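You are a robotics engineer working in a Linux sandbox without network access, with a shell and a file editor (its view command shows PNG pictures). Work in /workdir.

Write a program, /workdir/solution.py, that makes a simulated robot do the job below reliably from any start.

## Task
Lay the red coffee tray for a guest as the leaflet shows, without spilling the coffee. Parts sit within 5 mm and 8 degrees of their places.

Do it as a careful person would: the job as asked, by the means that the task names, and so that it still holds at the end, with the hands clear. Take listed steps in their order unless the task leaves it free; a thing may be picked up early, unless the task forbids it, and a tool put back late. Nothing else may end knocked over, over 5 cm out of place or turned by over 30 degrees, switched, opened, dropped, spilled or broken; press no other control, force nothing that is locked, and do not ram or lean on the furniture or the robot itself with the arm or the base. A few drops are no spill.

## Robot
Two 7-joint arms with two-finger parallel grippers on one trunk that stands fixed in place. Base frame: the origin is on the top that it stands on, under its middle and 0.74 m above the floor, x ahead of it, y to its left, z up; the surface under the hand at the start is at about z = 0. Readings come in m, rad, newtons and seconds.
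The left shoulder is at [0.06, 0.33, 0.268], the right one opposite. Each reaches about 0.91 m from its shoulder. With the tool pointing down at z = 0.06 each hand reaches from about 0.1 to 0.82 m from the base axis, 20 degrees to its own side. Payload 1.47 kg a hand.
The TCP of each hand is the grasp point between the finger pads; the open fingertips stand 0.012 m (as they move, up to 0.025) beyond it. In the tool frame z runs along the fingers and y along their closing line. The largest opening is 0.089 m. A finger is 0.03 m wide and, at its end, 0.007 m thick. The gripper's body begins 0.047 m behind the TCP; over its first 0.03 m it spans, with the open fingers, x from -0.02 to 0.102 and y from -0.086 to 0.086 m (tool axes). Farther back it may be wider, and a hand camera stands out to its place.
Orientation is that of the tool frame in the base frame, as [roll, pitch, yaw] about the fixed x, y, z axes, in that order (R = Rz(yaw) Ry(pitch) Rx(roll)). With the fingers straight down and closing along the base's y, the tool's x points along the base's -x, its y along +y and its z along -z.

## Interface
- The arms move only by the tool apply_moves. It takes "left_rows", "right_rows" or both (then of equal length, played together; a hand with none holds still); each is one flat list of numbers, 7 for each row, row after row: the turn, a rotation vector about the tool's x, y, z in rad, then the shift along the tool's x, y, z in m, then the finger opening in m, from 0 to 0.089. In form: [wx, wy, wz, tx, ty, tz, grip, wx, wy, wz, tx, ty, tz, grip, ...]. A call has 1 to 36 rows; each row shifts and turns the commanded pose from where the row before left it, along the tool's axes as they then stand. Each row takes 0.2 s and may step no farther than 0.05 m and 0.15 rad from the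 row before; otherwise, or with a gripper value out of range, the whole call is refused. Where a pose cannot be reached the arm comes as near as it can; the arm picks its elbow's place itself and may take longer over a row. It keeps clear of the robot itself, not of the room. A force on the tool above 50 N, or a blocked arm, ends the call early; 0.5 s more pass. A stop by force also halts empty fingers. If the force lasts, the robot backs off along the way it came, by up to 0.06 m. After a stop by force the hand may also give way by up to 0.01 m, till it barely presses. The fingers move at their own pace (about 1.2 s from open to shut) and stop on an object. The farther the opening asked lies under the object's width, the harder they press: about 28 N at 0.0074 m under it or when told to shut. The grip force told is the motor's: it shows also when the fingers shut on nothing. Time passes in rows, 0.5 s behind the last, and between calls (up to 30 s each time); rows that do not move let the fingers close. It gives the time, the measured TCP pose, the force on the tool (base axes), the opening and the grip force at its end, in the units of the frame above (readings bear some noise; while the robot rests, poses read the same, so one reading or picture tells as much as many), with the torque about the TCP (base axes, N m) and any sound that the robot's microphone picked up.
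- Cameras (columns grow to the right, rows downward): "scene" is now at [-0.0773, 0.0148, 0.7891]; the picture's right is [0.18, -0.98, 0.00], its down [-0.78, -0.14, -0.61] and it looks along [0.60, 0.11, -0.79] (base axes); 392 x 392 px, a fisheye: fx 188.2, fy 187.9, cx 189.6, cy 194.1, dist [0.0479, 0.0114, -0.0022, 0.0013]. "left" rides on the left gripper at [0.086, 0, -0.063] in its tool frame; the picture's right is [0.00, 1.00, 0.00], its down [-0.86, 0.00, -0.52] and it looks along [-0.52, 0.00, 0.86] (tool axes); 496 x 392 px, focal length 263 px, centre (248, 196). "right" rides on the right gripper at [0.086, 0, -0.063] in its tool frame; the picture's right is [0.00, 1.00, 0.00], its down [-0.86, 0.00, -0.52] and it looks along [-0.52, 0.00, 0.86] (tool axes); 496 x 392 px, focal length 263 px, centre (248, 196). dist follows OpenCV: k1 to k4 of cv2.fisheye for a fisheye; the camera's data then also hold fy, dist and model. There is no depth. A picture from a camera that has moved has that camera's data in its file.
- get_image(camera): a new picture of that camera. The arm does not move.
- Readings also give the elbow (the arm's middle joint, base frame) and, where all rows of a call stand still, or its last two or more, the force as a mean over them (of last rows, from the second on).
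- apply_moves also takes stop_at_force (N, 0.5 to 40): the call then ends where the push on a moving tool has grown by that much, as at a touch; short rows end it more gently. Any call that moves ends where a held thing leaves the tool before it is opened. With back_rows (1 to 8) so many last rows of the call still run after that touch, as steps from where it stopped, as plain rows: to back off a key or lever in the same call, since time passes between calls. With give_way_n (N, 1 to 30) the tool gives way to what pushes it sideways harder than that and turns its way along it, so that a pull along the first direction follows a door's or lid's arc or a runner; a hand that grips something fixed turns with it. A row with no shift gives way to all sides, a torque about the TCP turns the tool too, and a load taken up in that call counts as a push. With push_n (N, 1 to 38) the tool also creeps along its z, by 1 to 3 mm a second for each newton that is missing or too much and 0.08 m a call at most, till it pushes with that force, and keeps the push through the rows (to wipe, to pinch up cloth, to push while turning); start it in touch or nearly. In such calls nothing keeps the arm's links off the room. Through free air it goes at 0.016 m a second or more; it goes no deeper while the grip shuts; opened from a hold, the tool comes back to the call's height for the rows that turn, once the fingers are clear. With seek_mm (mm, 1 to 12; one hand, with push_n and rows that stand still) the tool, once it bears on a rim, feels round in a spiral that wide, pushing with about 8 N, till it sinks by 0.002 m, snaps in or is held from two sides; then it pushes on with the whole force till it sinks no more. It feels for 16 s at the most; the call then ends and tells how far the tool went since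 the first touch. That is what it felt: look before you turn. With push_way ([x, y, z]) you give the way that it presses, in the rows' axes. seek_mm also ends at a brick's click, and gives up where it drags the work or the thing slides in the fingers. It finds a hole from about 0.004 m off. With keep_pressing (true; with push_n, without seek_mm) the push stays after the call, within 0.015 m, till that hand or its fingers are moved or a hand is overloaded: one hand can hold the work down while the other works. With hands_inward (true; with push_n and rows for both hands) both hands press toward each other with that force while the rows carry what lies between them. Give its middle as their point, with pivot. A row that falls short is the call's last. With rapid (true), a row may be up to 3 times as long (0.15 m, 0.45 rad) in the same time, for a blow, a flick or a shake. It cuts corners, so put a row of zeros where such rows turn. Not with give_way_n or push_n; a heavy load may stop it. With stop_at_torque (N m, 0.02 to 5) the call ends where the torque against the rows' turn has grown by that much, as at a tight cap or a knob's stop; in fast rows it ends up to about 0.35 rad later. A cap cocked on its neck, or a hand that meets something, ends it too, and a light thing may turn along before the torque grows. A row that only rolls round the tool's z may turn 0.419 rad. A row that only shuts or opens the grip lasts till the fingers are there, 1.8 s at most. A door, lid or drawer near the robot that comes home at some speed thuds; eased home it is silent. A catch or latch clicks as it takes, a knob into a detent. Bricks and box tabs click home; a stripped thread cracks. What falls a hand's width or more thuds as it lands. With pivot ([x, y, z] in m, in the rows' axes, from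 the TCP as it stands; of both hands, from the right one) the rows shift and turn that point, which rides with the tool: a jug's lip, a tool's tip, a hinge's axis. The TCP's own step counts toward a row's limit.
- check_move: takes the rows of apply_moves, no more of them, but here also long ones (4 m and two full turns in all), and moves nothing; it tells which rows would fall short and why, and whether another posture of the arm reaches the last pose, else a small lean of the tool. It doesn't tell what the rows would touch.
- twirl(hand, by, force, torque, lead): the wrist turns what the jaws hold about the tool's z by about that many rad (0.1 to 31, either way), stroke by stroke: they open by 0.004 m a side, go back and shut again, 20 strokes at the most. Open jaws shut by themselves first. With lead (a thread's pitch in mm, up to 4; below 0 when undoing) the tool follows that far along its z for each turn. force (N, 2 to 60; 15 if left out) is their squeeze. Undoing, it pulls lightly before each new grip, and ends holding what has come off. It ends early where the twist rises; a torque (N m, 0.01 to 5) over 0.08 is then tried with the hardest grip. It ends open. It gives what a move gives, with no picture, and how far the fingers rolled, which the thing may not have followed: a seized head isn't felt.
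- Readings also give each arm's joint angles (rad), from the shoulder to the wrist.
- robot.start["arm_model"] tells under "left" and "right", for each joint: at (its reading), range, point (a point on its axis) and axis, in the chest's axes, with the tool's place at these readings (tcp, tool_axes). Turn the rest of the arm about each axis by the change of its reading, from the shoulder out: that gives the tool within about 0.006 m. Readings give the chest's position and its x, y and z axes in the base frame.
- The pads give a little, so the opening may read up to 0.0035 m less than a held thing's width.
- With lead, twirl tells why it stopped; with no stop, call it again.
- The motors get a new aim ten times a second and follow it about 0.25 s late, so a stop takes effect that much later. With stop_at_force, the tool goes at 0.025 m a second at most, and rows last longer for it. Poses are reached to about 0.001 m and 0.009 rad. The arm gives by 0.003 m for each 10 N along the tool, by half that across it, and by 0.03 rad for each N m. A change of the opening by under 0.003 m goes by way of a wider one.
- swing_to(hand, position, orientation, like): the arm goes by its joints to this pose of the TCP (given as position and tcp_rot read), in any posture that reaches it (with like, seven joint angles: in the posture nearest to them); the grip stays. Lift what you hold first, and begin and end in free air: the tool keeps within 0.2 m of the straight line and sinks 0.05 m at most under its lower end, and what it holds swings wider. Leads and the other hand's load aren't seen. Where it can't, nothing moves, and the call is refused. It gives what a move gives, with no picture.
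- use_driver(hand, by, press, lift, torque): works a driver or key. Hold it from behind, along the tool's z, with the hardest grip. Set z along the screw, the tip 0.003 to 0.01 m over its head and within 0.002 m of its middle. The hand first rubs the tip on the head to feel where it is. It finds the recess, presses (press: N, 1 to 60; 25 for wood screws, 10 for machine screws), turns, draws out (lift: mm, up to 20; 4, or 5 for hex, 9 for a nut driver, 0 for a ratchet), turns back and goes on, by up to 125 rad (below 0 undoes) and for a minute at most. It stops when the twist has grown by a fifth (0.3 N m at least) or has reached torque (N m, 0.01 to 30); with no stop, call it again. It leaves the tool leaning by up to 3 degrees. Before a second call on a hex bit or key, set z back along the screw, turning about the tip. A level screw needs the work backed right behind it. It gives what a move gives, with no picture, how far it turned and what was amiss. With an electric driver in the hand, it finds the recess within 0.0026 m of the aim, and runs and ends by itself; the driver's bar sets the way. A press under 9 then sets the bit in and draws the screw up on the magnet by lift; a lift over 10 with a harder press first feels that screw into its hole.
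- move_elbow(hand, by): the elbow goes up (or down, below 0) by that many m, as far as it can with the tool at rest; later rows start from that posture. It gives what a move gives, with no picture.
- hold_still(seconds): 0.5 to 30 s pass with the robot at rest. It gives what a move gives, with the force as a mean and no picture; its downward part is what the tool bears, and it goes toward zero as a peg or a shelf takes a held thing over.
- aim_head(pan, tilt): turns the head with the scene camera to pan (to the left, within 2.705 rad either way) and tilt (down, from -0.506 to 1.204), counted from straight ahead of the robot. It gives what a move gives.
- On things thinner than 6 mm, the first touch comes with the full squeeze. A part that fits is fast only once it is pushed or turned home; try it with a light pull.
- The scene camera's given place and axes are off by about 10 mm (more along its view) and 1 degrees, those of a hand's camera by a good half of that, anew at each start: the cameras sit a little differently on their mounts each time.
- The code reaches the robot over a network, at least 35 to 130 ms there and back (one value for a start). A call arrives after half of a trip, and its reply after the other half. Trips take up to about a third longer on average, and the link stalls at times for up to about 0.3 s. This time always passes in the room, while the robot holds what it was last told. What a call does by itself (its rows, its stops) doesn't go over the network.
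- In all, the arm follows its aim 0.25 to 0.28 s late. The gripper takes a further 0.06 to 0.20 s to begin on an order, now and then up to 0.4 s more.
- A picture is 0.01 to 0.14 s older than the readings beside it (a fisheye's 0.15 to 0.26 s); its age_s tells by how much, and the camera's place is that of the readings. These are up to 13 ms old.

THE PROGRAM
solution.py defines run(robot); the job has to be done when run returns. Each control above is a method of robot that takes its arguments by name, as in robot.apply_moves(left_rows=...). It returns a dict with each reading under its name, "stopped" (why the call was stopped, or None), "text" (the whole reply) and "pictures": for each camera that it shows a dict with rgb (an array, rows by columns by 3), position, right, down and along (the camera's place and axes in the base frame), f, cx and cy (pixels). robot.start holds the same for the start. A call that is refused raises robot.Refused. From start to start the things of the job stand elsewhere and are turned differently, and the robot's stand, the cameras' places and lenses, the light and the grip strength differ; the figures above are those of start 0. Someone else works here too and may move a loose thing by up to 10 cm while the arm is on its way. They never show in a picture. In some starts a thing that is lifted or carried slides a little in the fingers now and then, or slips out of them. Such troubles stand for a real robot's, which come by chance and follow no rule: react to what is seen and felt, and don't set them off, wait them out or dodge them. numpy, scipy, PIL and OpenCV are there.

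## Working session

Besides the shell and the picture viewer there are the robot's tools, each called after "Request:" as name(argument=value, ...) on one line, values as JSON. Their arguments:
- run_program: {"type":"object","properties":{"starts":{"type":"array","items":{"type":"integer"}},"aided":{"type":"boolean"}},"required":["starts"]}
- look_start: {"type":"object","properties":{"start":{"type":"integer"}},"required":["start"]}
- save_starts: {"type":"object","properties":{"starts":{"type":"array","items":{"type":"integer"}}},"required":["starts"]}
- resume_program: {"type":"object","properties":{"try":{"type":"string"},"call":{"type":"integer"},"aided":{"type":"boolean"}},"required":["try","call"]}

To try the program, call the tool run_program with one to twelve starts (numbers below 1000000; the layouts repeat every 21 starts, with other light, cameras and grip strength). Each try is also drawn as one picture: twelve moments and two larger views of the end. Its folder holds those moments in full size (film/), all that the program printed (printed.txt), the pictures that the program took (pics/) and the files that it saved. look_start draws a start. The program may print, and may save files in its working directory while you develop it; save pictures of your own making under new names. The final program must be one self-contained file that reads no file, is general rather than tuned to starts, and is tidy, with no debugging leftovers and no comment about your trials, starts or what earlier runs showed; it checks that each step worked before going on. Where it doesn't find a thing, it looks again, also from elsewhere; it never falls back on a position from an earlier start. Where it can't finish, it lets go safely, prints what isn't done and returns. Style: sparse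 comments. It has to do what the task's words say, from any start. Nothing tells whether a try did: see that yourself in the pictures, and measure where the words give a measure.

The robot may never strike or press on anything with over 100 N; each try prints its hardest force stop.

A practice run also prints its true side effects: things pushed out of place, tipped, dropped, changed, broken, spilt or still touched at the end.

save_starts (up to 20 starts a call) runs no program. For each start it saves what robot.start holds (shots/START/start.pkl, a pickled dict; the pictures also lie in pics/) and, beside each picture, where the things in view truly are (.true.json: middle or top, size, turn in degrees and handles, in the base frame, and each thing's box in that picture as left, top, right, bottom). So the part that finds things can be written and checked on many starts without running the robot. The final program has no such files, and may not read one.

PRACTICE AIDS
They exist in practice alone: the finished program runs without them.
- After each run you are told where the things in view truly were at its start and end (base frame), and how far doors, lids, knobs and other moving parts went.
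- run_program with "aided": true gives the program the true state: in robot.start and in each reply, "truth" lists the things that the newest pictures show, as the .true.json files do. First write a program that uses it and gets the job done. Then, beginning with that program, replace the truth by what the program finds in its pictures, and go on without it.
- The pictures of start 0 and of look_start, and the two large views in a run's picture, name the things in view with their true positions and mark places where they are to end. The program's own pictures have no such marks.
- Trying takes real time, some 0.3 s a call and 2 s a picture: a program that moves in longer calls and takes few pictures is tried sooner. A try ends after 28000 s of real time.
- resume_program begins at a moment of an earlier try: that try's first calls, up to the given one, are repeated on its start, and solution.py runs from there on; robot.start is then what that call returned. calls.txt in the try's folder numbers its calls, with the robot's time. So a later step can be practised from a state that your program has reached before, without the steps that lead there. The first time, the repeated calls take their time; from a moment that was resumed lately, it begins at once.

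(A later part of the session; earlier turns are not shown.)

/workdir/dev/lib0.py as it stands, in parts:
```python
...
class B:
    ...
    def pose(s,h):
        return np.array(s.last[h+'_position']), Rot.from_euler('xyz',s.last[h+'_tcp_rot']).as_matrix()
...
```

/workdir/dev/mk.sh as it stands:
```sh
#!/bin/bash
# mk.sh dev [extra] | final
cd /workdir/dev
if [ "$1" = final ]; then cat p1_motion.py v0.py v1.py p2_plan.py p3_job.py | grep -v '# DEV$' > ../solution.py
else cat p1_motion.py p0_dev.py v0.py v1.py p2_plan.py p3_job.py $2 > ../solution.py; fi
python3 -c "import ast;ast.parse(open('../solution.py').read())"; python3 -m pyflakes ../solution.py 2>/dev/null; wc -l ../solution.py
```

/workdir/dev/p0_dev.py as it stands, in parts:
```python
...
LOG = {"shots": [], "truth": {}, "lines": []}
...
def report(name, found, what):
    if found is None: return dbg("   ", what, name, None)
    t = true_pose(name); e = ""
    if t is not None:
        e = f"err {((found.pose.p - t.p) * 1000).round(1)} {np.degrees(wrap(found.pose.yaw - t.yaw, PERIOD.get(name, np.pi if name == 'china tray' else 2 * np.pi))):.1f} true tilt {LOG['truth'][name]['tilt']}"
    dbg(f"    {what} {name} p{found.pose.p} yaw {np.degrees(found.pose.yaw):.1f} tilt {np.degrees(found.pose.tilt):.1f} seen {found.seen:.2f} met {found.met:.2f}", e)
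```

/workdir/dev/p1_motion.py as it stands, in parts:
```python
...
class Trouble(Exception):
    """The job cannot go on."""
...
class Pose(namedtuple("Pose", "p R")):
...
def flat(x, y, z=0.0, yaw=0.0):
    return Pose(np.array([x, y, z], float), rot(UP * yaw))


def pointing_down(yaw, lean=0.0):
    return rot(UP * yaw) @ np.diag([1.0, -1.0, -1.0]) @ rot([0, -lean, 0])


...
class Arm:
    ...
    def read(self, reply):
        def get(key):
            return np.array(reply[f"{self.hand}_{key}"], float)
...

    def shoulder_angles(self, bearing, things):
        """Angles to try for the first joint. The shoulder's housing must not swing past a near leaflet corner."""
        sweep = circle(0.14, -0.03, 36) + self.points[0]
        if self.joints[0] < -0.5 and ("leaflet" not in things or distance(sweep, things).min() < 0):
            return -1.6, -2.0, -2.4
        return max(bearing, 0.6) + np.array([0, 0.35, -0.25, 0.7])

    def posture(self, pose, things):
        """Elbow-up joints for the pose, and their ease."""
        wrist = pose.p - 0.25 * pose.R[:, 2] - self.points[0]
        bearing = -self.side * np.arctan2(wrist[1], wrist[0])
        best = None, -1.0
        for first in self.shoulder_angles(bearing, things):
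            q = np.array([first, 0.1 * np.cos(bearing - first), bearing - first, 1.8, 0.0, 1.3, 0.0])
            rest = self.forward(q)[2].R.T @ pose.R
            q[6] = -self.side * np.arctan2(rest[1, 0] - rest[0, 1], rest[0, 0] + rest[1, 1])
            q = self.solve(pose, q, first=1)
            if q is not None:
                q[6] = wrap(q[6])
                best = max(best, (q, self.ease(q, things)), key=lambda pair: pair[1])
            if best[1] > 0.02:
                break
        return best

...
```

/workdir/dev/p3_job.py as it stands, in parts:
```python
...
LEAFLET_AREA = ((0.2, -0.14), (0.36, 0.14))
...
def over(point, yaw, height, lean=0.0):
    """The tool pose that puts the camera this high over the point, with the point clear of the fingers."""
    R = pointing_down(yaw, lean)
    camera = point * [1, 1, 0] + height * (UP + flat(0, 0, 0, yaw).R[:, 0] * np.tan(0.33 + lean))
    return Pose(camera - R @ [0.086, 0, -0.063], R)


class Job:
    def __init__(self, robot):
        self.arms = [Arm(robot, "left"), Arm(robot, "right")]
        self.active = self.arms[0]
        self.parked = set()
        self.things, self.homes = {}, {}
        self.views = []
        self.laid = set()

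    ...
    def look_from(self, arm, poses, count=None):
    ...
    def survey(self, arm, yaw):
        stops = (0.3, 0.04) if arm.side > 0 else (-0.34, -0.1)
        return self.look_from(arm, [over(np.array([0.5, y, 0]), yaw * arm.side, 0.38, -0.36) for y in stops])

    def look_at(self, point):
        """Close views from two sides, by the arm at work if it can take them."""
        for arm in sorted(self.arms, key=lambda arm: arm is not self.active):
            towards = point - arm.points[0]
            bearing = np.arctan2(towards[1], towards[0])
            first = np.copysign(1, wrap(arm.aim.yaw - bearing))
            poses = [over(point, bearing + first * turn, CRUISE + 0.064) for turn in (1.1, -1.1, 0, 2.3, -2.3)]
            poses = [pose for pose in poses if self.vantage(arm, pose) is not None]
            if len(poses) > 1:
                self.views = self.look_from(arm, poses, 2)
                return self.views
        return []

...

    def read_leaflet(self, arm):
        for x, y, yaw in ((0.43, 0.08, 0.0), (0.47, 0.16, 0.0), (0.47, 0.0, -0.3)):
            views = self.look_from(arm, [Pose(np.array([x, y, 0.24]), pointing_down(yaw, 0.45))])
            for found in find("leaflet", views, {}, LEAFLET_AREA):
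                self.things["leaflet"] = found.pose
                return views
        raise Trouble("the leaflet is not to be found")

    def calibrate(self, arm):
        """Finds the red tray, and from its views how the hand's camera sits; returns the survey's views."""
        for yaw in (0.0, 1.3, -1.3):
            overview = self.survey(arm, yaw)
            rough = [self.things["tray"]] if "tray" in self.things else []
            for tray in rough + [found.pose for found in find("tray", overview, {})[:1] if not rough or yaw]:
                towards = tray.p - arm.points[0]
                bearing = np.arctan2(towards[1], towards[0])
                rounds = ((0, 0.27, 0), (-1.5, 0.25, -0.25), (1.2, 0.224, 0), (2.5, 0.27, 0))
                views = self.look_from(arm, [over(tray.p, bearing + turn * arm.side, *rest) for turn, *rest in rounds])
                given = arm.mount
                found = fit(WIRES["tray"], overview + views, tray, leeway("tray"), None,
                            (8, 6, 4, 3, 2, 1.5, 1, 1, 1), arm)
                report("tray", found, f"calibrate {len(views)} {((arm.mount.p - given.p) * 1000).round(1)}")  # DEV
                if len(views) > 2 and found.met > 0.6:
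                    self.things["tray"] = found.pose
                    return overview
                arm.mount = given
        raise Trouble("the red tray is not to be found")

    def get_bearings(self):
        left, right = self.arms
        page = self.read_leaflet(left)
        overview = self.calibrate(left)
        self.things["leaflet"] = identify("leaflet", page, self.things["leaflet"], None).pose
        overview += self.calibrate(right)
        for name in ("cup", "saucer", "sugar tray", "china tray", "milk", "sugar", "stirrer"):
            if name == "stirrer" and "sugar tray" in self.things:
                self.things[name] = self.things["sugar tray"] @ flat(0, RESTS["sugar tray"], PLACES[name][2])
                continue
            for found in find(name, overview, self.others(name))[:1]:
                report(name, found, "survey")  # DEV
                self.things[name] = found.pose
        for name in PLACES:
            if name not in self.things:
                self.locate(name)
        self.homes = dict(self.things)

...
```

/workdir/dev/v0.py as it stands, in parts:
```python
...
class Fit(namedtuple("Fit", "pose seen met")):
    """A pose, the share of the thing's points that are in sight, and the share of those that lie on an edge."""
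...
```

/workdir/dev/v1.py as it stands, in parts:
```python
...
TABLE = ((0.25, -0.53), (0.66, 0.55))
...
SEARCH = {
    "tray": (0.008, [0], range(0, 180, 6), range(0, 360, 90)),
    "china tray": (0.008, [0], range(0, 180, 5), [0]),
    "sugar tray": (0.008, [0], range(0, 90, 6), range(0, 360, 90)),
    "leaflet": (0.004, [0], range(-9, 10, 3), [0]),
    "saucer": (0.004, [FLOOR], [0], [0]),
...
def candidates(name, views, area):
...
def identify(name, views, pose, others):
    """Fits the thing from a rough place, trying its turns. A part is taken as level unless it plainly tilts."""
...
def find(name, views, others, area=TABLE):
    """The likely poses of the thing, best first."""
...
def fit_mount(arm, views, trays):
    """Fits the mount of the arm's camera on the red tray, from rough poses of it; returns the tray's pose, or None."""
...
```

```bash
cd /workdir; python3 - <<'E'
import re
s=open('dev/p3_job.py').read()
a=s.index("    def read_leaflet(self, arm):"); b=s.index("        for name in (\"cup\", \"saucer\", \"sugar tray\"")
s=s[:a]+'''    def read_leaflet(self, arm):
        for x, y, yaw in ((0.43, 0.08, 0.0), (0.47, 0.16, 0.0), (0.47, 0.0, -0.3)):
            self.page = self.look_from(arm, [Pose(np.array([x, y, 0.24]), pointing_down(yaw, 0.45))])
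            for found in find("leaflet", self.page, {}, LEAFLET_AREA):
                report("leaflet", found, "read")  # DEV
                self.things["leaflet"] = found.pose
                return
        raise Trouble("the leaflet is not to be found")

    def calibrate(self, arm):
        """Finds the red tray, and from its views how the hand's camera sits; returns the survey's views."""
        for yaw in (0.0, 1.3, -1.3):
            overview = self.survey(arm, yaw)
            rough = [pose @ flat(0, 0, 0, turn) for pose in candidates("tray", overview, TABLE)
                     for turn in np.radians(SEARCH["tray"][3])]
            tray = fit_mount(arm, overview, rough) or self.things.get("tray")
            if tray:
                if not self.page:
                    self.read_leaflet(arm)
                rounds = ((0, 0.27, 0), (-1.5, 0.25, -0.25), (1.2, 0.224, 0), (2.5, 0.27, 0))
                poses = [over(tray.p, arm.bearing(tray.p) + turn * arm.side, *rest) for turn, *rest in rounds]
                views = self.look_from(arm, poses)
                tray = fit_mount(arm, overview + views, [tray]) if len(views) > 2 else None
                report("tray", LOG["mounts"][-1], f"calibrate {len(views)} {(arm.mount.p * 1000).round(1)}")  # DEV
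            if tray:
                self.things["tray"] = tray
                return overview
        raise Trouble("the red tray is not to be found")

    def get_bearings(self):
        left, right = self.arms
        overview = self.calibrate(left)
        self.things["leaflet"] = identify("leaflet", self.page, self.things["leaflet"], None).pose
        report("leaflet", Fit(self.things["leaflet"], 0, 0), "again")  # DEV
        overview += self.calibrate(right)
'''+s[b:]
s=s.replace("        self.views = []\n        self.laid","        self.views, self.page = [], []\n        self.laid")
s=s.replace('''            towards = point - arm.points[0]
            bearing = np.arctan2(towards[1], towards[0])
            first =''','''            bearing = arm.bearing(point)
            first =''')
open('dev/p3_job.py','w').write(s)
s=open('dev/p1_motion.py').read()
s=s.replace('''    def shoulder_angles(self''','''    def bearing(self, point):
        return np.arctan2(*(point - self.points[0])[1::-1])

    def shoulder_angles(self''')
s=s.replace('''        wrist = pose.p - 0.25 * pose.R[:, 2] - self.points[0]
        bearing = -self.side * np.arctan2(wrist[1], wrist[0])
''','''        bearing = -self.side * self.bearing(pose.p - 0.25 * pose.R[:, 2])
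''')
open('dev/p1_motion.py','w').write(s)
E
dev/mk.sh dev
```

```text
1146 ../solution.py
```

Request:
run_program(starts=[14], aided=true)

```text
start 14: the program ran to its end; ended at 273 s after 171 calls; force stops 0; side effects: none; picture: runs/015_start14/film.png
truly, at the start (base frame, m): coffee tray middle [0.407, -0.055, 0.013], turned 179.0 degrees; guest saucer middle [0.565, -0.302, 0.015], turned 49.0 degrees; guest cup middle [0.393, -0.329, 0.039], turned 102.0 degrees; little milk pot middle [0.611, -0.116, 0.024], turned 41.0 degrees; little sugar pot middle [0.556, 0.056, 0.017], turned 110.0 degrees; birch stirrer middle [0.582, 0.205, 0.02], turned 92.0 degrees; sugar tray middle [0.527, 0.203, 0.013], turned 92.0 degrees; china tray middle [0.493, -0.352, 0.006], turned 98.0 degrees; coffee service leaflet middle [0.167, -0.025, 0.133], turned 89.0 degrees
truly, at the end (base frame, m): coffee tray middle [0.407, -0.055, 0.013], turned 179.0 degrees; guest saucer middle [0.435, -0.074, 0.015], turned -1.0 degrees; guest cup middle [0.426, -0.066, 0.044], turned 139.0 degrees; little milk pot middle [0.339, -0.11, 0.029], turned 180.0 degrees; little sugar pot middle [0.339, -0.041, 0.022], turned 88.0 degrees; birch stirrer middle [0.408, 0.011, 0.02], turned -1.0 degrees; china tray middle [0.493, -0.352, 0.006], turned 98.0 degrees; mooncake middle [0.398, 0.728, 0.017], turned -90.0 degrees; mooncake middle [0.314, 0.728, 0.017], turned -67.0 degrees; sugar tray middle [0.527, 0.203, 0.013], turned 92.0 degrees; mooncake middle [0.23, 0.728, 0.017], turned -44.0 degrees; cake platter middle [0.314, 0.77, 0.006], turned 90.0 degrees; mooncake middle [0.398, 0.812, 0.017], turned -21.0 degrees
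The tray is laid.
```

```bash
cd /workdir; cut -c1-230 runs/015_start14/log.txt | grep -v picture | sed -e 's/  */ /g' | head -170
```

```text
 3.5 r swing<travel<park p[ 0.4201 -0.4295 0.2999] e[ 0.1 0.5 -0.1] q[ 0.54 -0.48 -0.66 2.18 -0.29 1.35 -0. ] F[-0.2 -0.1 -1. ] w0.0888 g0.0 
 7.6 l swing<travel<look_from p[0.4301 0.2997 0.2903] e[-0.2 -0.3 -0.4] q[ 0.56 -0.7 -0.38 2.54 -0.4 0.94 0.41] F[0.1 0.5 0.3] w0.0886 g0.2 
 9.1 l swing<travel<look_from p[0.4293 0.0383 0.2912] e[-1. -1.7 0.5] q[ 0.76 -0.22 0.01 2.18 -0.31 0.94 0.92] F[0.3 0.1 0.5] w0.0886 g0.1 
 12.5 l swing<travel<look_from p[0.4296 0.0796 0.2404] e[-0.4 -0.4 0.4] q[ 0.6 0.24 -0.14 1.68 0.22 1.62 0.43] F[0.4 0.3 0.2] w0.0886 g0.1 
 read leaflet p[ 0.2724 -0.0257 0. ] yaw -1.2 tilt 0.0 seen 1.00 met 0.79 err [8.9 1. 0. ] -0.2 true tilt 0
 14.1 l swing<travel<look_from p[ 0.4194 -0.0552 0.207 ] e[ 0.3 -0.1 -0. ] q[ 0.78 0.21 0.05 1.84 -0.02 1.09 0.01] F[ 0.1 -0.6 -0.3] w0.0886 g0.2 
 17.0 l swing<travel<look_from p[ 0.4475 -0.0154 0.1677] e[0.3 0. 0. ] q[ 0.55 0.25 0.09 1.92 0.27 1.02 -1.83] F[-0.9 0.8 0. ] w0.0886 g0.0 
 21.3 l swing<travel<look_from p[ 0.4057 -0.0541 0.1606] e[-0.3 -0.3 -0.4] q[ 0.87 0.22 -0.03 1.96 0. 0.95 1.21] F[ 0.5 -1.1 0. ] w0.0886 g0.1 
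 23.6 l swing<travel<look_from p[ 0.4141 -0.0438 0.2072] e[0.1 0.1 0.2] q[ 0.84 0.17 -0.03 1.9 0.01 1.08 2.48] F[ 0.9 0. -0.1] w0.0886 g0.0 
 calibrate 4 [ 90.5 2.8 -76.5] tray p[ 0.4071 -0.0552 0. ] yaw 178.9 tilt 0.0 seen 1.00 met 0.89 err [ 0.1 -0.2 0. ] -0.1 true tilt 0
 again leaflet p[ 0.262 -0.029 0. ] yaw -1.3 tilt 0.0 seen 0.00 met 0.00 err [-1.5 -2.3 0. ] -0.3 true tilt 0
 27.6 l swing<travel<park p[0.4198 0.4705 0.3001] e[-0.2 0.5 0.1] q[ 0.54 -0.46 -0.75 2.14 -0.31 1.35 -0.09] F[-0.6 -1.3 0.4] w0.0886 g0.0 
 28.9 r swing<travel<look_from p[ 0.4298 -0.3401 0.2908] e[-0.5 -0.1 0.1] q[ 0.56 -0.74 -0.48 2.53 -0.45 0.97 0.33] F[-0.6 0.6 -0.3] w0.0888 g0.1 
 31.0 r swing<travel<look_from p[ 0.431 -0.1006 0.2906] e[ 0.7 -0.6 -0.1] q[ 0.71 -0.36 -0.06 2.32 -0.3 0.91 0.81] F[-0.4 -0.1 -0.4] w0.0888 g0.0 
 35.5 r swing<travel<look_from p[ 0.4086 -0.055 0.2069] e[-0.2 -0.8 -0.1] q[ 0.7 -0.06 -0.03 2.17 -0.01 1.03 0. ] F[-0.2 0.2 -0.1] w0.0888 g0.0 
 38.6 r swing<travel<look_from p[ 0.4303 -0.0982 0.1675] e[-0.3 -0.6 -0.2] q[ 0.61 -0.01 -0.15 2.24 0.3 0.97 -1.89] F[-0.9 0.2 -0.4] w0.0888 g0.0 
 42.9 r swing<travel<look_from p[ 0.3959 -0.0542 0.1608] e[ 0.2 -0.7 -0.2] q[ 0.65 -0.03 0.04 2.28 0. 0.89 1.22] F[-1.3 0. 0. ] w0.0888 g0.0 
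 45.2 r swing<travel<look_from p[ 0.4023 -0.0648 0.207 ] e[ 0.2 -0.4 -0. ] q[ 0.58 -0.1 0.08 2.22 0.01 1.02 2.48] F[ 0.4 0.4 -0.4] w0.0888 g0.0 
 calibrate 4 [ 94.3 -4.6 -69.2] tray p[ 0.4071 -0.0554 0. ] yaw 178.6 tilt 0.0 seen 1.00 met 0.84 err [ 0.1 -0.4 0. ] -0.4 true tilt 0
 survey cup p[ 0.3944 -0.3412 0.0058] yaw 102.4 tilt 0.0 seen 1.00 met 0.99 err [-1.2 0. 1.3] 0.4 true tilt 0
 survey saucer p[ 0.5646 -0.3022 0.0042] yaw -0.0 tilt 0.0 seen 1.00 met 0.94 err [-0.4 -0.2 -0.8] -0.0 true tilt 0
 survey sugar tray p[0.5261 0.2035 0. ] yaw 92.0 tilt 0.0 seen 1.00 met 0.85 err [-0.9 0.5 0. ] 0.0 true tilt 0
 survey china tray p[ 0.4918 -0.3524 0. ] yaw 98.3 tilt 0.0 seen 0.76 met 0.99 err [-1.2 -0.4 0. ] 0.3 true tilt 0
 survey milk p[ 0.6107 -0.1158 -0.0013] yaw 41.2 tilt 0.0 seen 1.00 met 1.00 err [-0.3 0.2 -1.3] 0.2 true tilt 0
 survey sugar p[0.5565 0.056 0.0002] yaw -0.0 tilt 0.0 seen 1.00 met 0.94 err [0.5 0. 0.2] -0.0 true tilt 0
 58.8 r swing<travel<look_from p[ 0.5601 -0.2941 0.1609] e[ 0.2 0.1 -0.1] q[ 0.58 0.2 -0.53 2.03 0.13 0.94 1.02] F[-0.1 0.5 -0.7] w0.0888 g0.1 ([0.565, -0.302, 0.015], 49.0, 0) 
 62.1 r swing<travel<look_from p[ 0.5605 -0.3105 0.1612] e[-0.3 0.2 0.2] q[ 0.57 0.21 -0.56 2.02 0.14 0.95 -1.22] F[-0.6 -0.1 0.2] w0.0888 g0.1 ([0.565, -0.302, 0.015], 49.0, 0) 
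 locate saucer p[ 0.5655 -0.3022 0.0053] yaw -0.0 tilt 0.0 seen 1.00 met 0.96 err [ 0.5 -0.2 0.3] -0.0 true tilt 0
 still cup p[ 0.3951 -0.3409 0.0056] yaw 99.1 tilt 0.0 seen 0.74 met 0.87 err [-0.4 0.3 1.1] -2.9 true tilt 0
 still milk p[ 0.6107 -0.1158 -0.0013] yaw 41.2 tilt 0.0 seen 0.00 met 0.00 err [-0.3 0.2 -1.3] 0.2 true tilt 0
 off saucer [-136.5 224.7 0.3] [-0. 0.]
plan saucer right 36 0.25 [-0.898 0. 0.051] [ 0.6 0.23 -0.37 2.54 -2.27 0.47 1.24] [-0.067 0.024 0.029]
 67.2 r swing<travel<pick p[ 0.4834 -0.2717 0.1599] e[-0.1 0.6 -0.1] q[ 0.58 -0.27 -0.37 2.69 -1.68 0.48 0.46] F[0.2 0. 0. ] w0.0888 g0.0 ([0.565, -0.302, 0.015], 49.0, 0) 
 68.2 r play<follow<move p[ 0.4828 -0.2712 0.1501] e[-0.7 1.1 0.5] q[ 0.58 -0.24 -0.37 2.69 -1.73 0.48 0.52] F[ 0.1 -0.1 1.1] w0.0888 g0.1 ([0.565, -0.302, 0.015], 49.0, 0) 
 69.5 r play<follow<move p[ 0.4843 -0.2714 0.0712] e[ 0.8 0.9 -0.4] q[ 0.6 0.06 -0.37 2.62 -2.1 0.48 1.03] F[-0.1 1.1 -0.7] w0.0172 g0.0 ([0.565, -0.302, 0.015], 49.0, 0) 
 70.3 r play<set_grip<pick p[ 0.484 -0.2713 0.0715] e[ 0.5 1. -0.1] q[ 0.6 0.05 -0.37 2.62 -2.1 0.47 1.02] F[-0.4 -0.1 -0.1] w0.0172 g0.1 ([0.565, -0.302, 0.015], 49.0, 0) 
 71.1 r play<settle<pick p[ 0.484 -0.2724 0.0713] e[ 0.9 0.7 -0.3] q[ 0.6 0.05 -0.37 2.62 -2.11 0.47 1.03] F[-0.4 0.6 0.7] w0.0172 g0.0 ([0.565, -0.302, 0.015], 49.0, 0) 
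 still saucer p[ 0.5653 -0.3019 0.0052] yaw -0.0 tilt 0.0 seen 0.82 met 0.94 err [0.3 0.1 0.2] -0.0 true tilt 0
 73.2 r play<feel<pick p[ 0.4824 -0.2728 0.0499] e[-0.7 0.3 0.3] q[ 0.6 0.13 -0.35 2.61 -2.19 0.49 1.15] F[-1. -0.4 0.4] w0.0172 g0.0 ([0.565, -0.302, 0.015], 49.0, 0) 
 75.1 r play<feel<pick p[ 0.4979 -0.2779 0.0358] e[-0.3 0.7 1.2] q[ 0.57 0.22 -0.34 2.54 -2.26 0.48 1.23] F[-0.1 0.1 -0.2] w0.0172 g0.0 ([0.565, -0.302, 0.015], 49.0, 0) 
 76.5 r play<set_grip<pick p[ 0.498 -0.2781 0.0367] e[-0.2 0.5 2.1] q[ 0.58 0.22 -0.34 2.55 -2.26 0.49 1.23] F[-0.3 0.4 1.6] w0.006 g27.7 ([0.566, -0.303, 0.016], 49.0, 1) 
 78.5 r play<follow<move p[ 0.4967 -0.2771 0.0835] e[-1.4 1.4 0.2] q[ 0.57 0.04 -0.38 2.59 -2.08 0.44 0.96] F[-0.2 0. -1.2] w0.0041 g26.6 ([0.563, -0.301, 0.052], 49.0, 12) 
 82.8 r play<follow<carry p[ 0.41 -0.0058 0.0843] e[-1.2 0.9 1. ] q[ 1.04 0.62 -0.02 1.71 -0.59 1.44 0.97] F[ 0.1 0.8 -1.7] w0.0041 g26.5 ([0.433, -0.072, 0.053], -2.0, 12) 
 still tray p[ 0.4074 -0.0551 0. ] yaw 178.3 tilt 0.0 seen 0.19 met 0.43 err [ 0.4 -0.1 0. ] -0.7 true tilt 0
 84.2 r play<follow<move p[ 0.4104 -0.0071 0.0668] e[-1.3 1. -0.2] q[ 1.04 0.65 -0.02 1.71 -0.59 1.41 0.99] F[ 0. 0.4 -1.5] w0.0041 g26.5 ([0.433, -0.073, 0.035], -2.0, 12) 
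 85.0 r play<settle<put p[ 0.4116 -0.0084 0.0673] e[-1.1 0.4 0.2] q[ 1.04 0.65 -0.02 1.72 -0.59 1.41 0.99] F[-0.2 -0.2 -1.1] w0.0041 g26.1 ([0.434, -0.075, 0.036], -2.0, 12) 
 87.9 r play<feel<put p[ 0.4107 -0.0065 0.0395] e[-2. 2.3 2.4] q[ 1.04 0.71 -0.02 1.7 -0.6 1.38 1.02] F[-0.4 1.2 3.4] w0.0056 g26.8 ([0.435, -0.075, 0.017], -2.0, 3) 
 90.0 r play<set_grip<withdraw p[ 0.4111 -0.0067 0.0403] e[-1.6 2.1 3.2] q[ 1.05 0.71 -0.03 1.7 -0.61 1.39 1.02] F[0.4 0.3 0.2] w0.018 g0.0 ([0.435, -0.074, 0.015], -1.0, 0) 
 91.7 r play<follow<move p[0.4066 0.0075 0.0517] e[-1. 1.1 -0.4] q[ 1.05 0.7 -0.01 1.66 -0.59 1.42 1. ] F[0.2 0.6 0.1] w0.018 g0.0 ([0.435, -0.074, 0.015], -1.0, 0) 
 93.1 r play<follow<move p[0.4068 0.0074 0.0768] e[-0.8 1. 0.7] q[ 1.06 0.66 -0.01 1.66 -0.58 1.45 0.98] F[-0.7 -0.6 0.2] w0.018 g0.1 ([0.435, -0.074, 0.015], -1.0, 0) 
 94.3 r play<follow<move p[0.4063 0.006 0.1328] e[-1.3 -0.4 2.8] q[ 1.06 0.56 -0.01 1.65 -0.58 1.55 0.93] F[ 0.2 -0.4 -0.7] w0.018 g0.2 ([0.435, -0.074, 0.015], -1.0, 0) 
 95.2 r play<follow<move p[0.4059 0.0053 0.1627] e[-1.7 -1.1 2.7] q[ 1.06 0.52 -0.01 1.62 -0.57 1.61 0.89] F[ 0.1 -0.3 -0.5] w0.0619 g0.1 ([0.435, -0.074, 0.015], -1.0, 0) 
 96.0 r play<set_grip<withdraw p[0.406 0.0054 0.1631] e[-1.6 -1. 3.1] q[ 1.06 0.52 -0.01 1.62 -0.57 1.61 0.89] F[ 0. -0.7 1. ] w0.0887 g0.1 ([0.435, -0.074, 0.015], -1.0, 0) 
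 97.6 r swing<travel<look_from p[ 0.4267 -0.0694 0.1612] e[0.1 0.3 0.2] q[ 0.73 0.02 -0.11 2.22 0. 0.9 1.12] F[ 0.6 -0.8 0.3] w0.0887 g0.1 ([0.435, -0.074, 0.015], -1.0, 0) 
 101.0 r swing<travel<look_from p[ 0.4357 -0.0828 0.1609] e[-0.2 0.5 -0.1] q[ 0.65 0.01 -0.07 2.23 0. 0.9 -1.12] F[-0.2 0.3 -0.4] w0.0887 g0.0 ([0.435, -0.074, 0.015], -1.0, 0) 
 locate saucer p[ 0.4346 -0.0743 0.0055] yaw -51.4 tilt 0.0 seen 1.00 met 0.97 err [-0.4 -0.3 0.5] -0.0 true tilt 0
 still tray p[ 0.4068 -0.0552 0. ] yaw 178.6 tilt 0.0 seen 0.71 met 0.81 err [-0.2 -0.2 0. ] -0.4 true tilt 0
 still milk p[ 0.6119 -0.1173 -0.0019] yaw 41.3 tilt 0.0 seen 1.00 met 1.00 err [ 0.9 -1.3 -1.9] 0.3 true tilt 0
 still sugar p[ 0.5567 0.0556 -0.0002] yaw -0.0 tilt 0.0 seen 0.79 met 1.00 err [ 0.7 -0.4 -0.2] -0.0 true tilt 0
 off saucer [0.1 0.1 0.5] [0. 0.]
 103.5 r swing<travel<look_from p[ 0.3908 -0.3485 0.1617] e[0.9 0.8 0.7] q[ 0.58 -0.47 -0.62 2.61 -0.32 0.95 -0.86] F[ 0.4 0.1 -0.1] w0.0887 g0.0 ([0.393, -0.329, 0.039], 102.0, 0) 
 107.7 r swing<travel<look_from p[ 0.3902 -0.3331 0.1611] e[-0.3 -0.3 0.1] q[ 0.52 -0.45 -0.52 2.62 -0.27 0.93 1.34] F[ 0. -0.3 -0.3] w0.0887 g0.0 ([0.393, -0.329, 0.039], 102.0, 0) 
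 locate cup p[ 0.3954 -0.3417 0.0055] yaw 102.1 tilt 0.0 seen 1.00 met 0.81 err [-0.2 -0.5 1. ] 0.1 true tilt 0
 off cup [-147.6 226.6 -3.5] [-36.5 0. ]
plan cup right 14 1.12 [0.637 0. 0.04 ] [ 0.6 -0.14 -0.66 2.72 -0.17 0.53 1.45] [0. 0. 0.055]
 109.4 r swing<travel<pick p[ 0.3958 -0.3418 0.1606] e[ 0.4 -0.1 -0.3] q[ 0.57 -0.44 -0.59 2.6 -0.3 0.93 1.57] F[-0.2 0.2 1.1] w0.0887 g0.0 ([0.393, -0.329, 0.039], 102.0, 0) 
 110.7 r play<follow<move p[ 0.3964 -0.3429 0.1008] e[ 1. -1.2 -0.1] q[ 0.59 -0.28 -0.65 2.68 -0.27 0.7 1.52] F[-0.9 0.8 -0.3] w0.0887 g0.3 ([0.393, -0.329, 0.039], 102.0, 0) 
 111.5 r play<set_grip<pick p[ 0.3963 -0.3425 0.1007] e[ 0.9 -0.8 -0.2] q[ 0.59 -0.28 -0.65 2.68 -0.27 0.7 1.52] F[ 0.4 -0.4 -0.6] w0.0887 g0.0 ([0.393, -0.329, 0.039], 102.0, 0) 
 112.3 r play<settle<pick p[ 0.3952 -0.3423 0.1008] e[ 0.6 -1.2 -0.2] q[ 0.59 -0.28 -0.65 2.69 -0.27 0.7 1.53] F[ 0.6 0. -0.2] w0.0887 g0.1 ([0.393, -0.329, 0.039], 102.0, 0) 
 113.0 r play<settle<pick p[ 0.3954 -0.3413 0.1008] e[ 0.7 -0.6 -0.3] q[ 0.59 -0.28 -0.65 2.69 -0.27 0.7 1.53] F[ 0.3 -1. 0.1] w0.0887 g0.0 ([0.393, -0.329, 0.039], 102.0, 0) 
 still cup p[ 0.3953 -0.3419 0.0053] yaw 101.3 tilt 0.0 seen 1.00 met 0.61 err [-0.3 -0.7 0.8] -0.7 true tilt 0
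 116.1 r play<feel<pick p[ 0.3953 -0.3409 0.0615] e[ 0.6 -0.2 0.4] q[ 0.62 -0.14 -0.68 2.72 -0.18 0.54 1.46] F[ 0.7 -0.2 -0.4] w0.0887 g0.0 ([0.393, -0.329, 0.039], 102.0, 0) 
 118.0 r play<set_grip<pick p[ 0.3953 -0.341 0.0618] e[ 0.6 -0.3 0.7] q[ 0.62 -0.14 -0.68 2.72 -0.18 0.54 1.46] F[-0.7 -0.4 0.5] w0.0832 g27.0 ([0.393, -0.329, 0.039], 102.0, 0) 
 119.6 r play<follow<move p[ 0.3964 -0.3408 0.0969] e[1.2 0.3 0.6] q[ 0.58 -0.26 -0.64 2.69 -0.25 0.68 1.52] F[ 0.8 0.2 -3.5] w0.0832 g27.2 ([0.394, -0.329, 0.075], 102.0, 0) 
 124.1 r play<follow<carry p[ 0.4344 -0.0738 0.0956] e[ 0.2 0. -0.7] q[ 1. 0.16 -0.4 2.28 0.09 0.72 1.26] F[-0.1 -0.3 -2.7] w0.0832 g27.6 ([0.425, -0.066, 0.073], 138.0, 0) 
 still tray p[ 0.4072 -0.0555 0. ] yaw 178.5 tilt 0.0 seen 0.47 met 0.57 err [ 0.2 -0.5 0. ] -0.5 true tilt 0
 125.5 r play<follow<move p[ 0.4331 -0.0732 0.0786] e[-1.1 0.6 0.3] q[ 0.99 0.2 -0.39 2.29 0.12 0.67 1.24] F[ 0.1 0.2 -3.4] w0.0832 g26.8 ([0.425, -0.066, 0.056], 138.0, 0) 
 126.2 r play<settle<put p[ 0.4342 -0.0744 0.0783] e[-0.9 -0.1 0.3] q[ 0.99 0.2 -0.39 2.29 0.12 0.67 1.24] F[-0.8 0.5 -2.4] w0.0832 g27.2 ([0.426, -0.067, 0.056], 138.0, 0) 
 127.0 r play<settle<put p[ 0.4342 -0.0743 0.0782] e[-0.9 -0.4 0.2] q[ 0.99 0.2 -0.39 2.29 0.12 0.67 1.24] F[ 0.5 0.1 -2.9] w0.0832 g27.4 ([0.425, -0.067, 0.056], 138.0, 0) 
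 130.0 r play<feel<put p[ 0.4348 -0.0738 0.0667] e[-0.3 0.1 9.7] q[ 0.98 0.23 -0.38 2.29 0.14 0.64 1.23] F[ 0.5 -1. -1.1] w0.0832 g26.8 ([0.426, -0.066, 0.044], 138.0, 0) stopped in row 12 (right 
 131.4 r play<set_grip<withdraw p[ 0.4346 -0.0735 0.0667] e[-0.2 0.3 0. ] q[ 0.98 0.23 -0.38 2.29 0.14 0.64 1.22] F[ 0.1 0.5 -0.3] w0.0888 g0.0 ([0.426, -0.066, 0.044], 139.0, 0) 
 133.4 r play<follow<move p[ 0.435 -0.0747 0.1081] e[ 0.2 -0.9 -0.6] q[ 0.98 0.13 -0.39 2.27 0.07 0.75 1.27] F[ 0.3 0.2 -0.3] w0.0888 g0.1 ([0.426, -0.066, 0.044], 139.0, 0) 
 134.2 r play<follow<move p[ 0.434 -0.0747 0.1282] e[-0.8 -0.9 -1.8] q[ 0.99 0.09 -0.39 2.26 0.04 0.81 1.29] F[-0.9 0.2 -0.4] w0.0888 g0.0 ([0.426, -0.066, 0.044], 139.0, 0) 
 135.1 r play<follow<move p[ 0.4333 -0.0738 0.1594] e[-1.5 0. -0.6] q[ 0.98 0.03 -0.39 2.22 0.01 0.9 1.31] F[1.1 0. 0.5] w0.0888 g0.1 ([0.426, -0.066, 0.044], 139.0, 0) 
 135.9 r play<set_grip<withdraw p[ 0.4336 -0.0741 0.1592] e[-1.2 -0.3 -0.8] q[ 0.98 0.03 -0.39 2.22 0.01 0.9 1.31] F[ 0.1 -0.1 -0.1] w0.0888 g0.0 ([0.426, -0.066, 0.044], 139.0, 0) 
 137.2 r swing<travel<look_from p[ 0.4264 -0.0701 0.1614] e[-0.1 -0.3 0.4] q[ 0.98 0.02 -0.37 2.23 0. 0.9 1.11] F[-0.5 0.2 0.2] w0.0888 g0.1 ([0.426, -0.066, 0.044], 139.0, 0) 
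 140.6 r swing<travel<look_from p[ 0.4357 -0.0833 0.1611] e[-0.1 0.1 0.1] q[ 0.88 0.01 -0.3 2.23 0. 0.9 -1.12] F[ 0. -0.5 0.3] w0.0888 g0.0 ([0.426, -0.066, 0.044], 139.0, 0) 
 locate cup p[ 0.4352 -0.074 0.0104] yaw 138.6 tilt 0.0 seen 1.00 met 0.90 err [-0.2 0.2 0.9] -0.4 true tilt 0
 still tray p[ 0.4071 -0.0554 0. ] yaw 178.7 tilt 0.0 seen 0.71 met 0.80 err [ 0.1 -0.4 0. ] -0.3 true tilt 0
 still saucer p[ 0.4352 -0.0747 0.0058] yaw -51.4 tilt 0.0 seen 0.73 met 0.84 err [ 0.2 -0.7 0.8] -0.0 true tilt 0
 still milk p[ 0.6124 -0.1174 -0.0017] yaw 41.3 tilt 0.0 seen 1.00 met 1.00 err [ 1.4 -1.4 -1.7] 0.3 true tilt 0
 still sugar p[ 0.5571 0.0557 -0.0006] yaw -0.0 tilt 0.0 seen 0.77 met 1.00 err [ 1.1 -0.3 -0.6] -0.0 true tilt 0
 off cup [-0.4 -0.4 1.4] [0. 0.]
 143.0 r swing<travel<look_from p[ 0.6092 -0.1245 0.1603] e[-0.6 0.6 -0.7] q[ 0.58 0.46 -0.26 1.64 0.14 1.06 -1.2 ] F[-0.2 0.1 -0.5] w0.0888 g0.1 ([0.611, -0.116, 0.024], 41.0, 0) 
 147.1 r swing<travel<look_from p[ 0.6043 -0.1101 0.1607] e[ 0.5 -0.4 -0.3] q[ 0.62 0.46 -0.28 1.64 0.14 1.06 1.02] F[-1.1 -0.6 -0.6] w0.0888 g0.0 ([0.611, -0.116, 0.024], 41.0, 0) 
 locate milk p[ 0.6106 -0.1156 0.0002] yaw 39.6 tilt 0.0 seen 1.00 met 0.88 err [-0.4 0.4 0.2] -1.4 true tilt 0
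 still cup p[ 0.4358 -0.0733 0.0112] yaw 134.3 tilt 0.0 seen 0.87 met 0.87 err [0.4 0.9 1.7] -4.7 true tilt 0
 still saucer p[ 0.4357 -0.0737 0.0056] yaw -51.4 tilt 0.0 seen 0.48 met 1.00 err [0.7 0.3 0.6] -0.0 true tilt 0
 still sugar p[0.557 0.0563 0.0005] yaw -0.0 tilt 0.0 seen 0.58 met 0.75 err [1. 0.3 0.5] -0.0 true tilt 0
 off milk [-272.9 -0.9 -4.8] [-139. 0.]
plan milk right 67 1.02 [2.426 0.2 0.035] [ 0.6 0.64 -0.27 1.71 0.22 0.82 -0.46] [0. 0. 0.045]
 150.6 r swing<travel<pick p[ 0.6112 -0.1158 0.1606] e[ 0.6 -0.2 0.6] q[ 0.59 0.48 -0.27 1.61 0.14 1.07 -0.41] F[-0.1 -0.7 -1.2] w0.0888 g0.0 ([0.611, -0.116, 0.024], 41.0, 0) 
 151.5 r play<follow<move p[ 0.611 -0.1158 0.1455] e[ 0.4 -0.2 -0.1] q[ 0.59 0.49 -0.27 1.63 0.15 1.03 -0.41] F[-1.2 0.5 -0.7] w0.0888 g0.0 ([0.611, -0.116, 0.024], 41.0, 0) 
 152.7 r play<follow<move p[ 0.6098 -0.1164 0.0839] e[-0.8 -0.8 -0.7] q[ 0.57 0.57 -0.24 1.7 0.17 0.89 -0.43] F[ 0. 0. -0.4] w0.0544 g0.0 ([0.611, -0.116, 0.024], 41.0, 0) 
 153.4 r play<set_grip<pick p[ 0.6098 -0.1166 0.084 ] e[-0.8 -1. -0.6] q[ 0.57 0.57 -0.24 1.7 0.17 0.89 -0.43] F[-0.9 -0.5 -0.1] w0.0544 g0.0 ([0.611, -0.116, 0.024], 41.0, 0) 
 154.2 r play<settle<pick p[ 0.6108 -0.1156 0.084 ] e[-0.4 -0.7 -1.1] q[ 0.57 0.58 -0.24 1.69 0.17 0.89 -0.43] F[-1.1 -0.1 -0.2] w0.0544 g0.0 ([0.611, -0.116, 0.024], 41.0, 0) 
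 still milk p[ 0.6111 -0.1155 0.0009] yaw 39.5 tilt 0.0 seen 1.00 met 0.86 err [0.1 0.5 0.9] -1.5 true tilt 0
 157.1 r play<feel<pick p[ 0.6113 -0.1157 0.046 ] e[ 0.1 -0.8 -0.1] q[ 0.56 0.64 -0.22 1.7 0.18 0.82 -0.44] F[0.9 0.2 0. ] w0.0544 g0.1 ([0.611, -0.116, 0.024], 41.0, 0) 
 158.5 r play<set_grip<pick p[ 0.611 -0.1153 0.0459] e[-0.2 -0.4 -0.2] q[ 0.56 0.64 -0.22 1.71 0.18 0.82 -0.44] F[-0.4 1.4 0.5] w0.0339 g26.9 ([0.61, -0.116, 0.024], 41.0, 0) 
 160.1 r play<follow<move p[ 0.6109 -0.1154 0.0812] e[-0.2 -0.2 0.5] q[ 0.56 0.58 -0.23 1.69 0.16 0.89 -0.42] F[-0.4 -0.1 -0.3] w0.0339 g27.9 ([0.61, -0.116, 0.059], 41.0, 0) 
 166.2 r play<follow<carry p[ 0.3366 -0.11 0.0807] e[-0.5 -0.3 -0. ] q[ 0.57 -0.12 0.1 2.65 0.02 0.6 -2.46] F[-0.5 -0.7 -0.2] w0.0339 g28.2 ([0.337, -0.11, 0.059], 180.0, 0) 
 still tray p[ 0.4068 -0.0559 0. ] yaw 178.3 tilt 0.0 seen 0.47 met 0.61 err [-0.2 -0.9 0. ] -0.7 true tilt 0
 167.6 r play<follow<move p[ 0.3367 -0.1098 0.0641] e[-0.4 -0.1 0.4] q[ 0.57 -0.06 0.11 2.66 0.01 0.54 -2.46] F[ 0.3 0.3 -0.8] w0.0339 g27.6 ([0.337, -0.11, 0.042], 180.0, 0) 
 170.6 r play<feel<put p[ 0.3378 -0.1095 0.0512] e[0.7 0.2 8.5] q[ 0.56 -0.02 0.1 2.66 0. 0.49 -2.45] F[-0.8 -0.4 0.5] w0.0339 g27.9 ([0.339, -0.11, 0.029], 180.0, 0) stopped in row 13 (right hand
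 171.8 r play<set_grip<withdraw p[ 0.3378 -0.1096 0.0511] e[ 0. -0.1 -0.1] q[ 0.56 -0.02 0.1 2.66 0. 0.49 -2.45] F[-0.6 0.9 0.1] w0.0457 g0.0 ([0.339, -0.11, 0.029], 180.0, 0) 
 173.8 r play<follow<move p[ 0.3367 -0.1091 0.0909] e[-1.1 0.4 -1.3] q[ 0.57 -0.14 0.11 2.64 0.03 0.64 -2.46] F[-0.5 -0.3 0.3] w0.0457 g0.0 ([0.339, -0.11, 0.029], 180.0, 0) 
 174.8 r play<follow<move p[ 0.3372 -0.1087 0.1297] e[-0.6 0.8 -0.3] q[ 0.57 -0.24 0.1 2.6 0.04 0.78 -2.47] F[-0.6 0.2 -0.4] w0.0457 g0.0 ([0.339, -0.11, 0.029], 180.0, 0) 
 176.2 r play<follow<move p[ 0.3367 -0.1089 0.1597] e[-1.1 0.6 -0.3] q[ 0.57 -0.3 0.1 2.55 0.04 0.89 -2.47] F[0. 0.3 0.2] w0.0886 g0.2 ([0.339, -0.11, 0.029], 180.0, 0) 
 177.0 r play<set_grip<withdraw p[ 0.3367 -0.1088 0.1596] e[-1.1 0.7 -0.4] q[ 0.57 -0.3 0.1 2.55 0.04 0.89 -2.47] F[ 0.1 -0.6 -0.1] w0.0886 g0.1 ([0.339, -0.11, 0.029], 180.0, 0) 
 179.3 r swing<travel<look_from p[ 0.3393 -0.1191 0.1608] e[-0.3 -0.3 -0.2] q[ 0.64 -0.31 0.01 2.56 0. 0.89 -1.12] F[0. 0. 0.1] w0.0886 g0.1 ([0.339, -0.11, 0.029], 180.0, 0) 
 182.7 r swing<travel<look_from p[ 0.3298 -0.1059 0.1609] e[ 0.5 -0. -0.1] q[ 0.66 -0.31 0.04 2.57 0.02 0.89 1.11] F[ 0. -0.6 0.2] w0.0886 g0.1 ([0.339, -0.11, 0.029], 180.0, 0) 
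 locate milk p[ 0.339 -0.1093 0.0051] yaw 178.4 tilt 0.0 seen 1.00 met 0.98 err [0. 0.7 0.1] -1.6 true tilt 0
 still tray p[ 0.4075 -0.0555 0. ] yaw 178.7 tilt 0.0 seen 0.61 met 0.76 err [ 0.5 -0.5 0. ] -0.3 true tilt 0
 still cup p[ 0.4355 -0.0743 0.0101] yaw 138.1 tilt 0.0 seen 0.99 met 0.92 err [ 0.1 -0.1 0.6] -0.9 true tilt 0
 still saucer p[ 0.4346 -0.0745 0.0054] yaw -51.4 tilt 0.0 seen 0.48 met 0.94 err [-0.4 -0.5 0.4] -0.0 true tilt 0
 off milk [-1.3 -0.4 0.1] [-0.1 0. ]
 185.0 r swing<travel<look_from p[0.5485 0.0601 0.1607] e[ 0.4 0.1 -0.3] q[0.67 0.59 0. 1.42 0. 1.14 1.11] F[-0.1 0.5 -0.8] w0.0886 g0.0 ([0.556, 0.056, 0.017], 110.0, 0) 
 188.3 r swing<travel<look_from p[0.5587 0.0473 0.1605] e[ 0.5 0.4 -0.5] q[ 0.61 0.59 0.05 1.42 -0.04 1.13 -1.09] F[ 0.1 -0.2 -0.7] w0.0886 g0.2 ([0.556, 0.056, 0.017], 110.0, 0) 
 locate sugar p[0.5567 0.0559 0.0003] yaw -0.0 tilt 0.0 seen 1.00 met 0.98 err [ 0.7 -0.1 0.3] -0.0 true tilt 0
 still tray p[ 0.4067 -0.0553 0. ] yaw 178.7 tilt 0.0 seen 0.43 met 0.92 err [-0.3 -0.3 0. ] -0.3 true tilt 0
 still cup p[ 0.4351 -0.0733 0.011 ] yaw 138.2 tilt 0.0 seen 0.74 met 0.89 err [-0.3 0.9 1.5] -0.8 true tilt 0
 still saucer p[ 0.4353 -0.0731 0.006 ] yaw -51.4 tilt 0.0 seen 0.40 met 1.00 err [0.3 0.9 1. ] -0.0 true tilt 0
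 still stirrer p[0.5819 0.2049 0.0195] yaw 92.0 tilt 0.0 seen 0.90 met 1.00 err [-0.1 -0.1 0.5] -0.0 true tilt 0
 off sugar [-214.8 -103. -4.7] [-0. 0.]
plan sugar left 414 1.06 [-0.374 -0.3 0.03 ] [ 0.6 0.58 -0.11 1.83 0.09 0.74 0.8 ] [0. 0. 0.036]
 191.7 r swing<travel<park p[ 0.4211 -0.429 0.2996] e[ 1.1 1. -0.4] q[ 0.56 -0.48 -0.67 2.18 -0.3 1.36 0. ] F[ 0.7 -0.6 0.5] w0.0886 g0.1 ([0.556, 0.056, 0.017], 110.0, 0) 
 194.2 l swing<travel<pick p[0.5569 0.0575 0.1606] e[0.2 1.6 0.6] q[ 0.6 0.39 -0.11 1.74 0.04 1.02 0.82] F[-0.2 0.9 0.8] w0.0886 g0.1 ([0.556, 0.056, 0.017], 110.0, 0) 
 195.8 l play<follow<move p[0.5564 0.0551 0.1372] e[-0.3 -0.8 0.5] q[ 0.6 0.42 -0.1 1.76 0.05 0.97 0.82] F[ 0. -0.6 -0.9] w0.0886 g0.0 ([0.556, 0.056, 0.017], 110.0, 0) 
 196.9 l play<follow<move p[0.5573 0.0557 0.0722] e[ 0.6 -0.2 1.5] q[ 0.59 0.52 -0.09 1.81 0.06 0.82 0.81] F[0.7 0. 0. ] w0.0539 g0.1 ([0.556, 0.056, 0.017], 110.0, 0) 
 197.7 l play<set_grip<pick p[0.5569 0.0558 0.0716] e[ 0.2 -0.1 0.9] q[ 0.59 0.52 -0.09 1.81 0.06 0.82 0.81] F[ 0. -0.3 0.2] w0.0539 g0.1 ([0.556, 0.056, 0.017], 110.0, 0) 
 still sugar p[ 0.5572 0.0561 -0. ] yaw -0.0 tilt 0.0 seen 1.00 met 0.65 err [ 1.2 0.1 -0. ] -0.0 true tilt 0
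 200.4 l play<feel<pick p[0.5576 0.0563 0.0367] e[ 0.9 0.4 -0. ] q[ 0.58 0.58 -0.09 1.82 0.07 0.74 0.81] F[0.5 0.4 0.9] w0.0539 g0.1 ([0.556, 0.056, 0.017], 110.0, 0) 
 201.8 l play<set_grip<pick p[0.5574 0.0564 0.037 ] e[0.7 0.5 0.3] q[ 0.58 0.58 -0.09 1.82 0.07 0.74 0.81] F[-0.4 0.6 0.4] w0.034 g28.4 ([0.556, 0.056, 0.017], 110.0, 0) 
 203.3 l play<follow<move p[0.558 0.0559 0.066 ] e[ 0.5 -0.3 -0.7] q[ 0.58 0.53 -0.09 1.81 0.06 0.8 0.81] F[ 0.5 0.2 -1.3] w0.034 g27.9 ([0.557, 0.055, 0.046], 110.0, 0) 
 211.1 l play<follow<carry p[ 0.3397 -0.0428 0.0666] e[-0.6 -1. -0.1] q[ 0.78 0.25 0.14 2.25 -0.06 0.65 0.94] F[-0.5 -0.7 0.3] w0.034 g27.7 ([0.339, -0.043, 0.047], 88.0, 0) 
 still tray p[ 0.4065 -0.0558 0. ] yaw 178.5 tilt 0.0 seen 0.20 met 0.82 err [-0.5 -0.8 0. ] -0.5 true tilt 0
 212.2 l play<follow<move p[ 0.3401 -0.0425 0.0552] e[-0.2 -0.7 0.5] q[ 0.79 0.27 0.14 2.25 -0.06 0.62 0.95] F[-0.4 -0.2 -1.1] w0.034 g27.8 ([0.339, -0.042, 0.035], 89.0, 0) 
 213.0 l play<settle<put p[ 0.3401 -0.0425 0.0554] e[-0.3 -1.3 1. ] q[ 0.79 0.27 0.14 2.25 -0.06 0.62 0.95] F[ 0.2 0.2 -0.4] w0.034 g27.4 ([0.339, -0.042, 0.036], 89.0, 0) 
 213.8 l play<settle<put p[ 0.34 -0.0413 0.0553] e[-0.6 -0.5 1.3] q[ 0.78 0.27 0.14 2.26 -0.06 0.62 0.95] F[-0.4 0.4 -0.8] w0.034 g28.0 ([0.339, -0.041, 0.035], 89.0, 0) 
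 214.5 l play<settle<put p[ 0.3402 -0.0413 0.0537] e[-0.5 -0.4 -0.1] q[ 0.78 0.27 0.14 2.26 -0.06 0.61 0.95] F[ 0.4 0.3 -0.9] w0.034 g27.8 ([0.339, -0.041, 0.034], 89.0, 0) 
 217.4 l play<feel<put p[ 0.3403 -0.0406 0.0417] e[-0.4 0.3 8.9] q[ 0.79 0.3 0.13 2.26 -0.07 0.58 0.95] F[ 0.5 -0.2 -0.6] w0.034 g28.2 ([0.339, -0.041, 0.022], 89.0, 0) stopped in row 11 (left han
 218.6 l play<set_grip<withdraw p[ 0.3402 -0.0397 0.0416] e[-0.1 0.9 -0.1] q[ 0.78 0.3 0.13 2.26 -0.07 0.58 0.95] F[0.3 0.2 0.4] w0.0455 g0.1 ([0.339, -0.041, 0.022], 88.0, 0) 
 220.3 l play<follow<move p[ 0.3411 -0.0397 0.077 ] e[ 0.8 0.9 -0.7] q[ 0.78 0.22 0.14 2.25 -0.05 0.68 0.93] F[-0.3 0.1 0.2] w0.0455 g0.1 ([0.339, -0.041, 0.022], 88.0, 0) 
 221.5 l play<follow<move p[ 0.3414 -0.0396 0.1285] e[ 1.1 1. -1.5] q[ 0.77 0.12 0.16 2.21 -0.02 0.82 0.91] F[0.2 0.5 0.2] w0.0455 g0.0 ([0.339, -0.041, 0.022], 88.0, 0) 
 223.0 l play<follow<move p[ 0.3397 -0.0405 0.1588] e[-0.6 0.1 -1.2] q[ 0.77 0.06 0.16 2.18 -0.01 0.9 0.91] F[-0.3 -0.2 0.2] w0.0887 g0.0 ([0.339, -0.041, 0.022], 88.0, 0) 
 223.7 l play<set_grip<withdraw p[ 0.3397 -0.0404 0.1586] e[-0.6 0.2 -1.4] q[ 0.77 0.06 0.16 2.18 -0.01 0.9 0.91] F[ 0.2 -0.1 0.1] w0.0887 g0.0 ([0.339, -0.041, 0.022], 88.0, 0) 
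 224.8 l swing<travel<look_from p[ 0.3306 -0.0433 0.1614] e[0.3 0. 0.4] q[ 0.78 0.05 0.17 2.18 -0.01 0.9 1.13] F[ 1.4 -0.3 -0.2] w0.0887 g0.0 ([0.339, -0.041, 0.022], 88.0, 0) 
 228.1 l swing<travel<look_from p[ 0.3439 -0.0335 0.1608] e[ 0.4 -0.1 -0.2] q[ 0.68 0.05 0.23 2.18 -0.01 0.91 -1.11] F[-0.6 -0.4 -0.9] w0.0887 g0.2 ([0.339, -0.041, 0.022], 88.0, 0) 
 locate sugar p[ 0.3391 -0.0425 0.0041] yaw -21.4 tilt 3.1 seen 1.00 met 0.88 err [ 0.1 -1.5 -0.9] -0.0 true tilt 0
 still tray p[ 0.4076 -0.0554 0. ] yaw 178.8 tilt 0.0 seen 0.60 met 0.90 err [ 0.6 -0.4 0. ] -0.2 true tilt 0
 still cup p[ 0.4357 -0.0738 0.0093] yaw 138.9 tilt 0.0 seen 0.95 met 0.90 err [ 0.3 0.4 -0.2] -0.1 true tilt 0
 still saucer p[ 0.4351 -0.0745 0.0042] yaw -51.4 tilt 0.0 seen 0.51 met 0.92 err [ 0.1 -0.5 -0.8] -0.0 true tilt 0
 still milk p[ 0.3392 -0.1096 0.0043] yaw 179.8 tilt 0.0 seen 1.00 met 0.98 err [ 0.2 0.4 -0.7] -0.2 true tilt 0
 off sugar [ 0.3 0.7 -0.9] [0. 3.1]
 230.6 l swing<travel<look_from p[0.5786 0.2125 0.1607] e[-0.3 -1.9 -0.3] q[ 0.56 0.29 -0.37 1.89 0.13 0.98 -1.2 ] F[-0.2 0.3 -0.2] w0.0887 g0.0 ([0.582, 0.205, 0.02], 92.0, 0) 
 234.7 l swing<travel<look_from p[0.5744 0.1987 0.1609] e[-0.7 0.3 -0.1] q[ 0.63 0.29 -0.42 1.9 0.14 0.98 1.01] F[ 0.1 0.1 -0.4] w0.0887 g0.0 ([0.582, 0.205, 0.02], 92.0, 0) 
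 locate stirrer p[0.5815 0.2052 0.0188] yaw 92.1 tilt 0.0 seen 0.93 met 1.00 err [-0.5 0.2 -0.2] 0.1 true tilt 0
 off stirrer [-167.8 -198.9 -0.2] [-86.5 0. ]
plan stirrer left 48 0.93 [-1.632 0. 0.043] [ 0.6 0.43 -0.32 2.17 0.18 0.36 1.77] [-0.008 0.004 0.02 ]
 237.5 l swing<travel<pick p[0.578 0.1974 0.1597] e[ 0.3 0.3 -0.3] q[ 0.78 0.19 -0.52 2.11 0.04 0.66 1.85] F[0.5 0.5 0. ] w0.0887 g0.1 ([0.582, 0.205, 0.02], 92.0, 0) 
```

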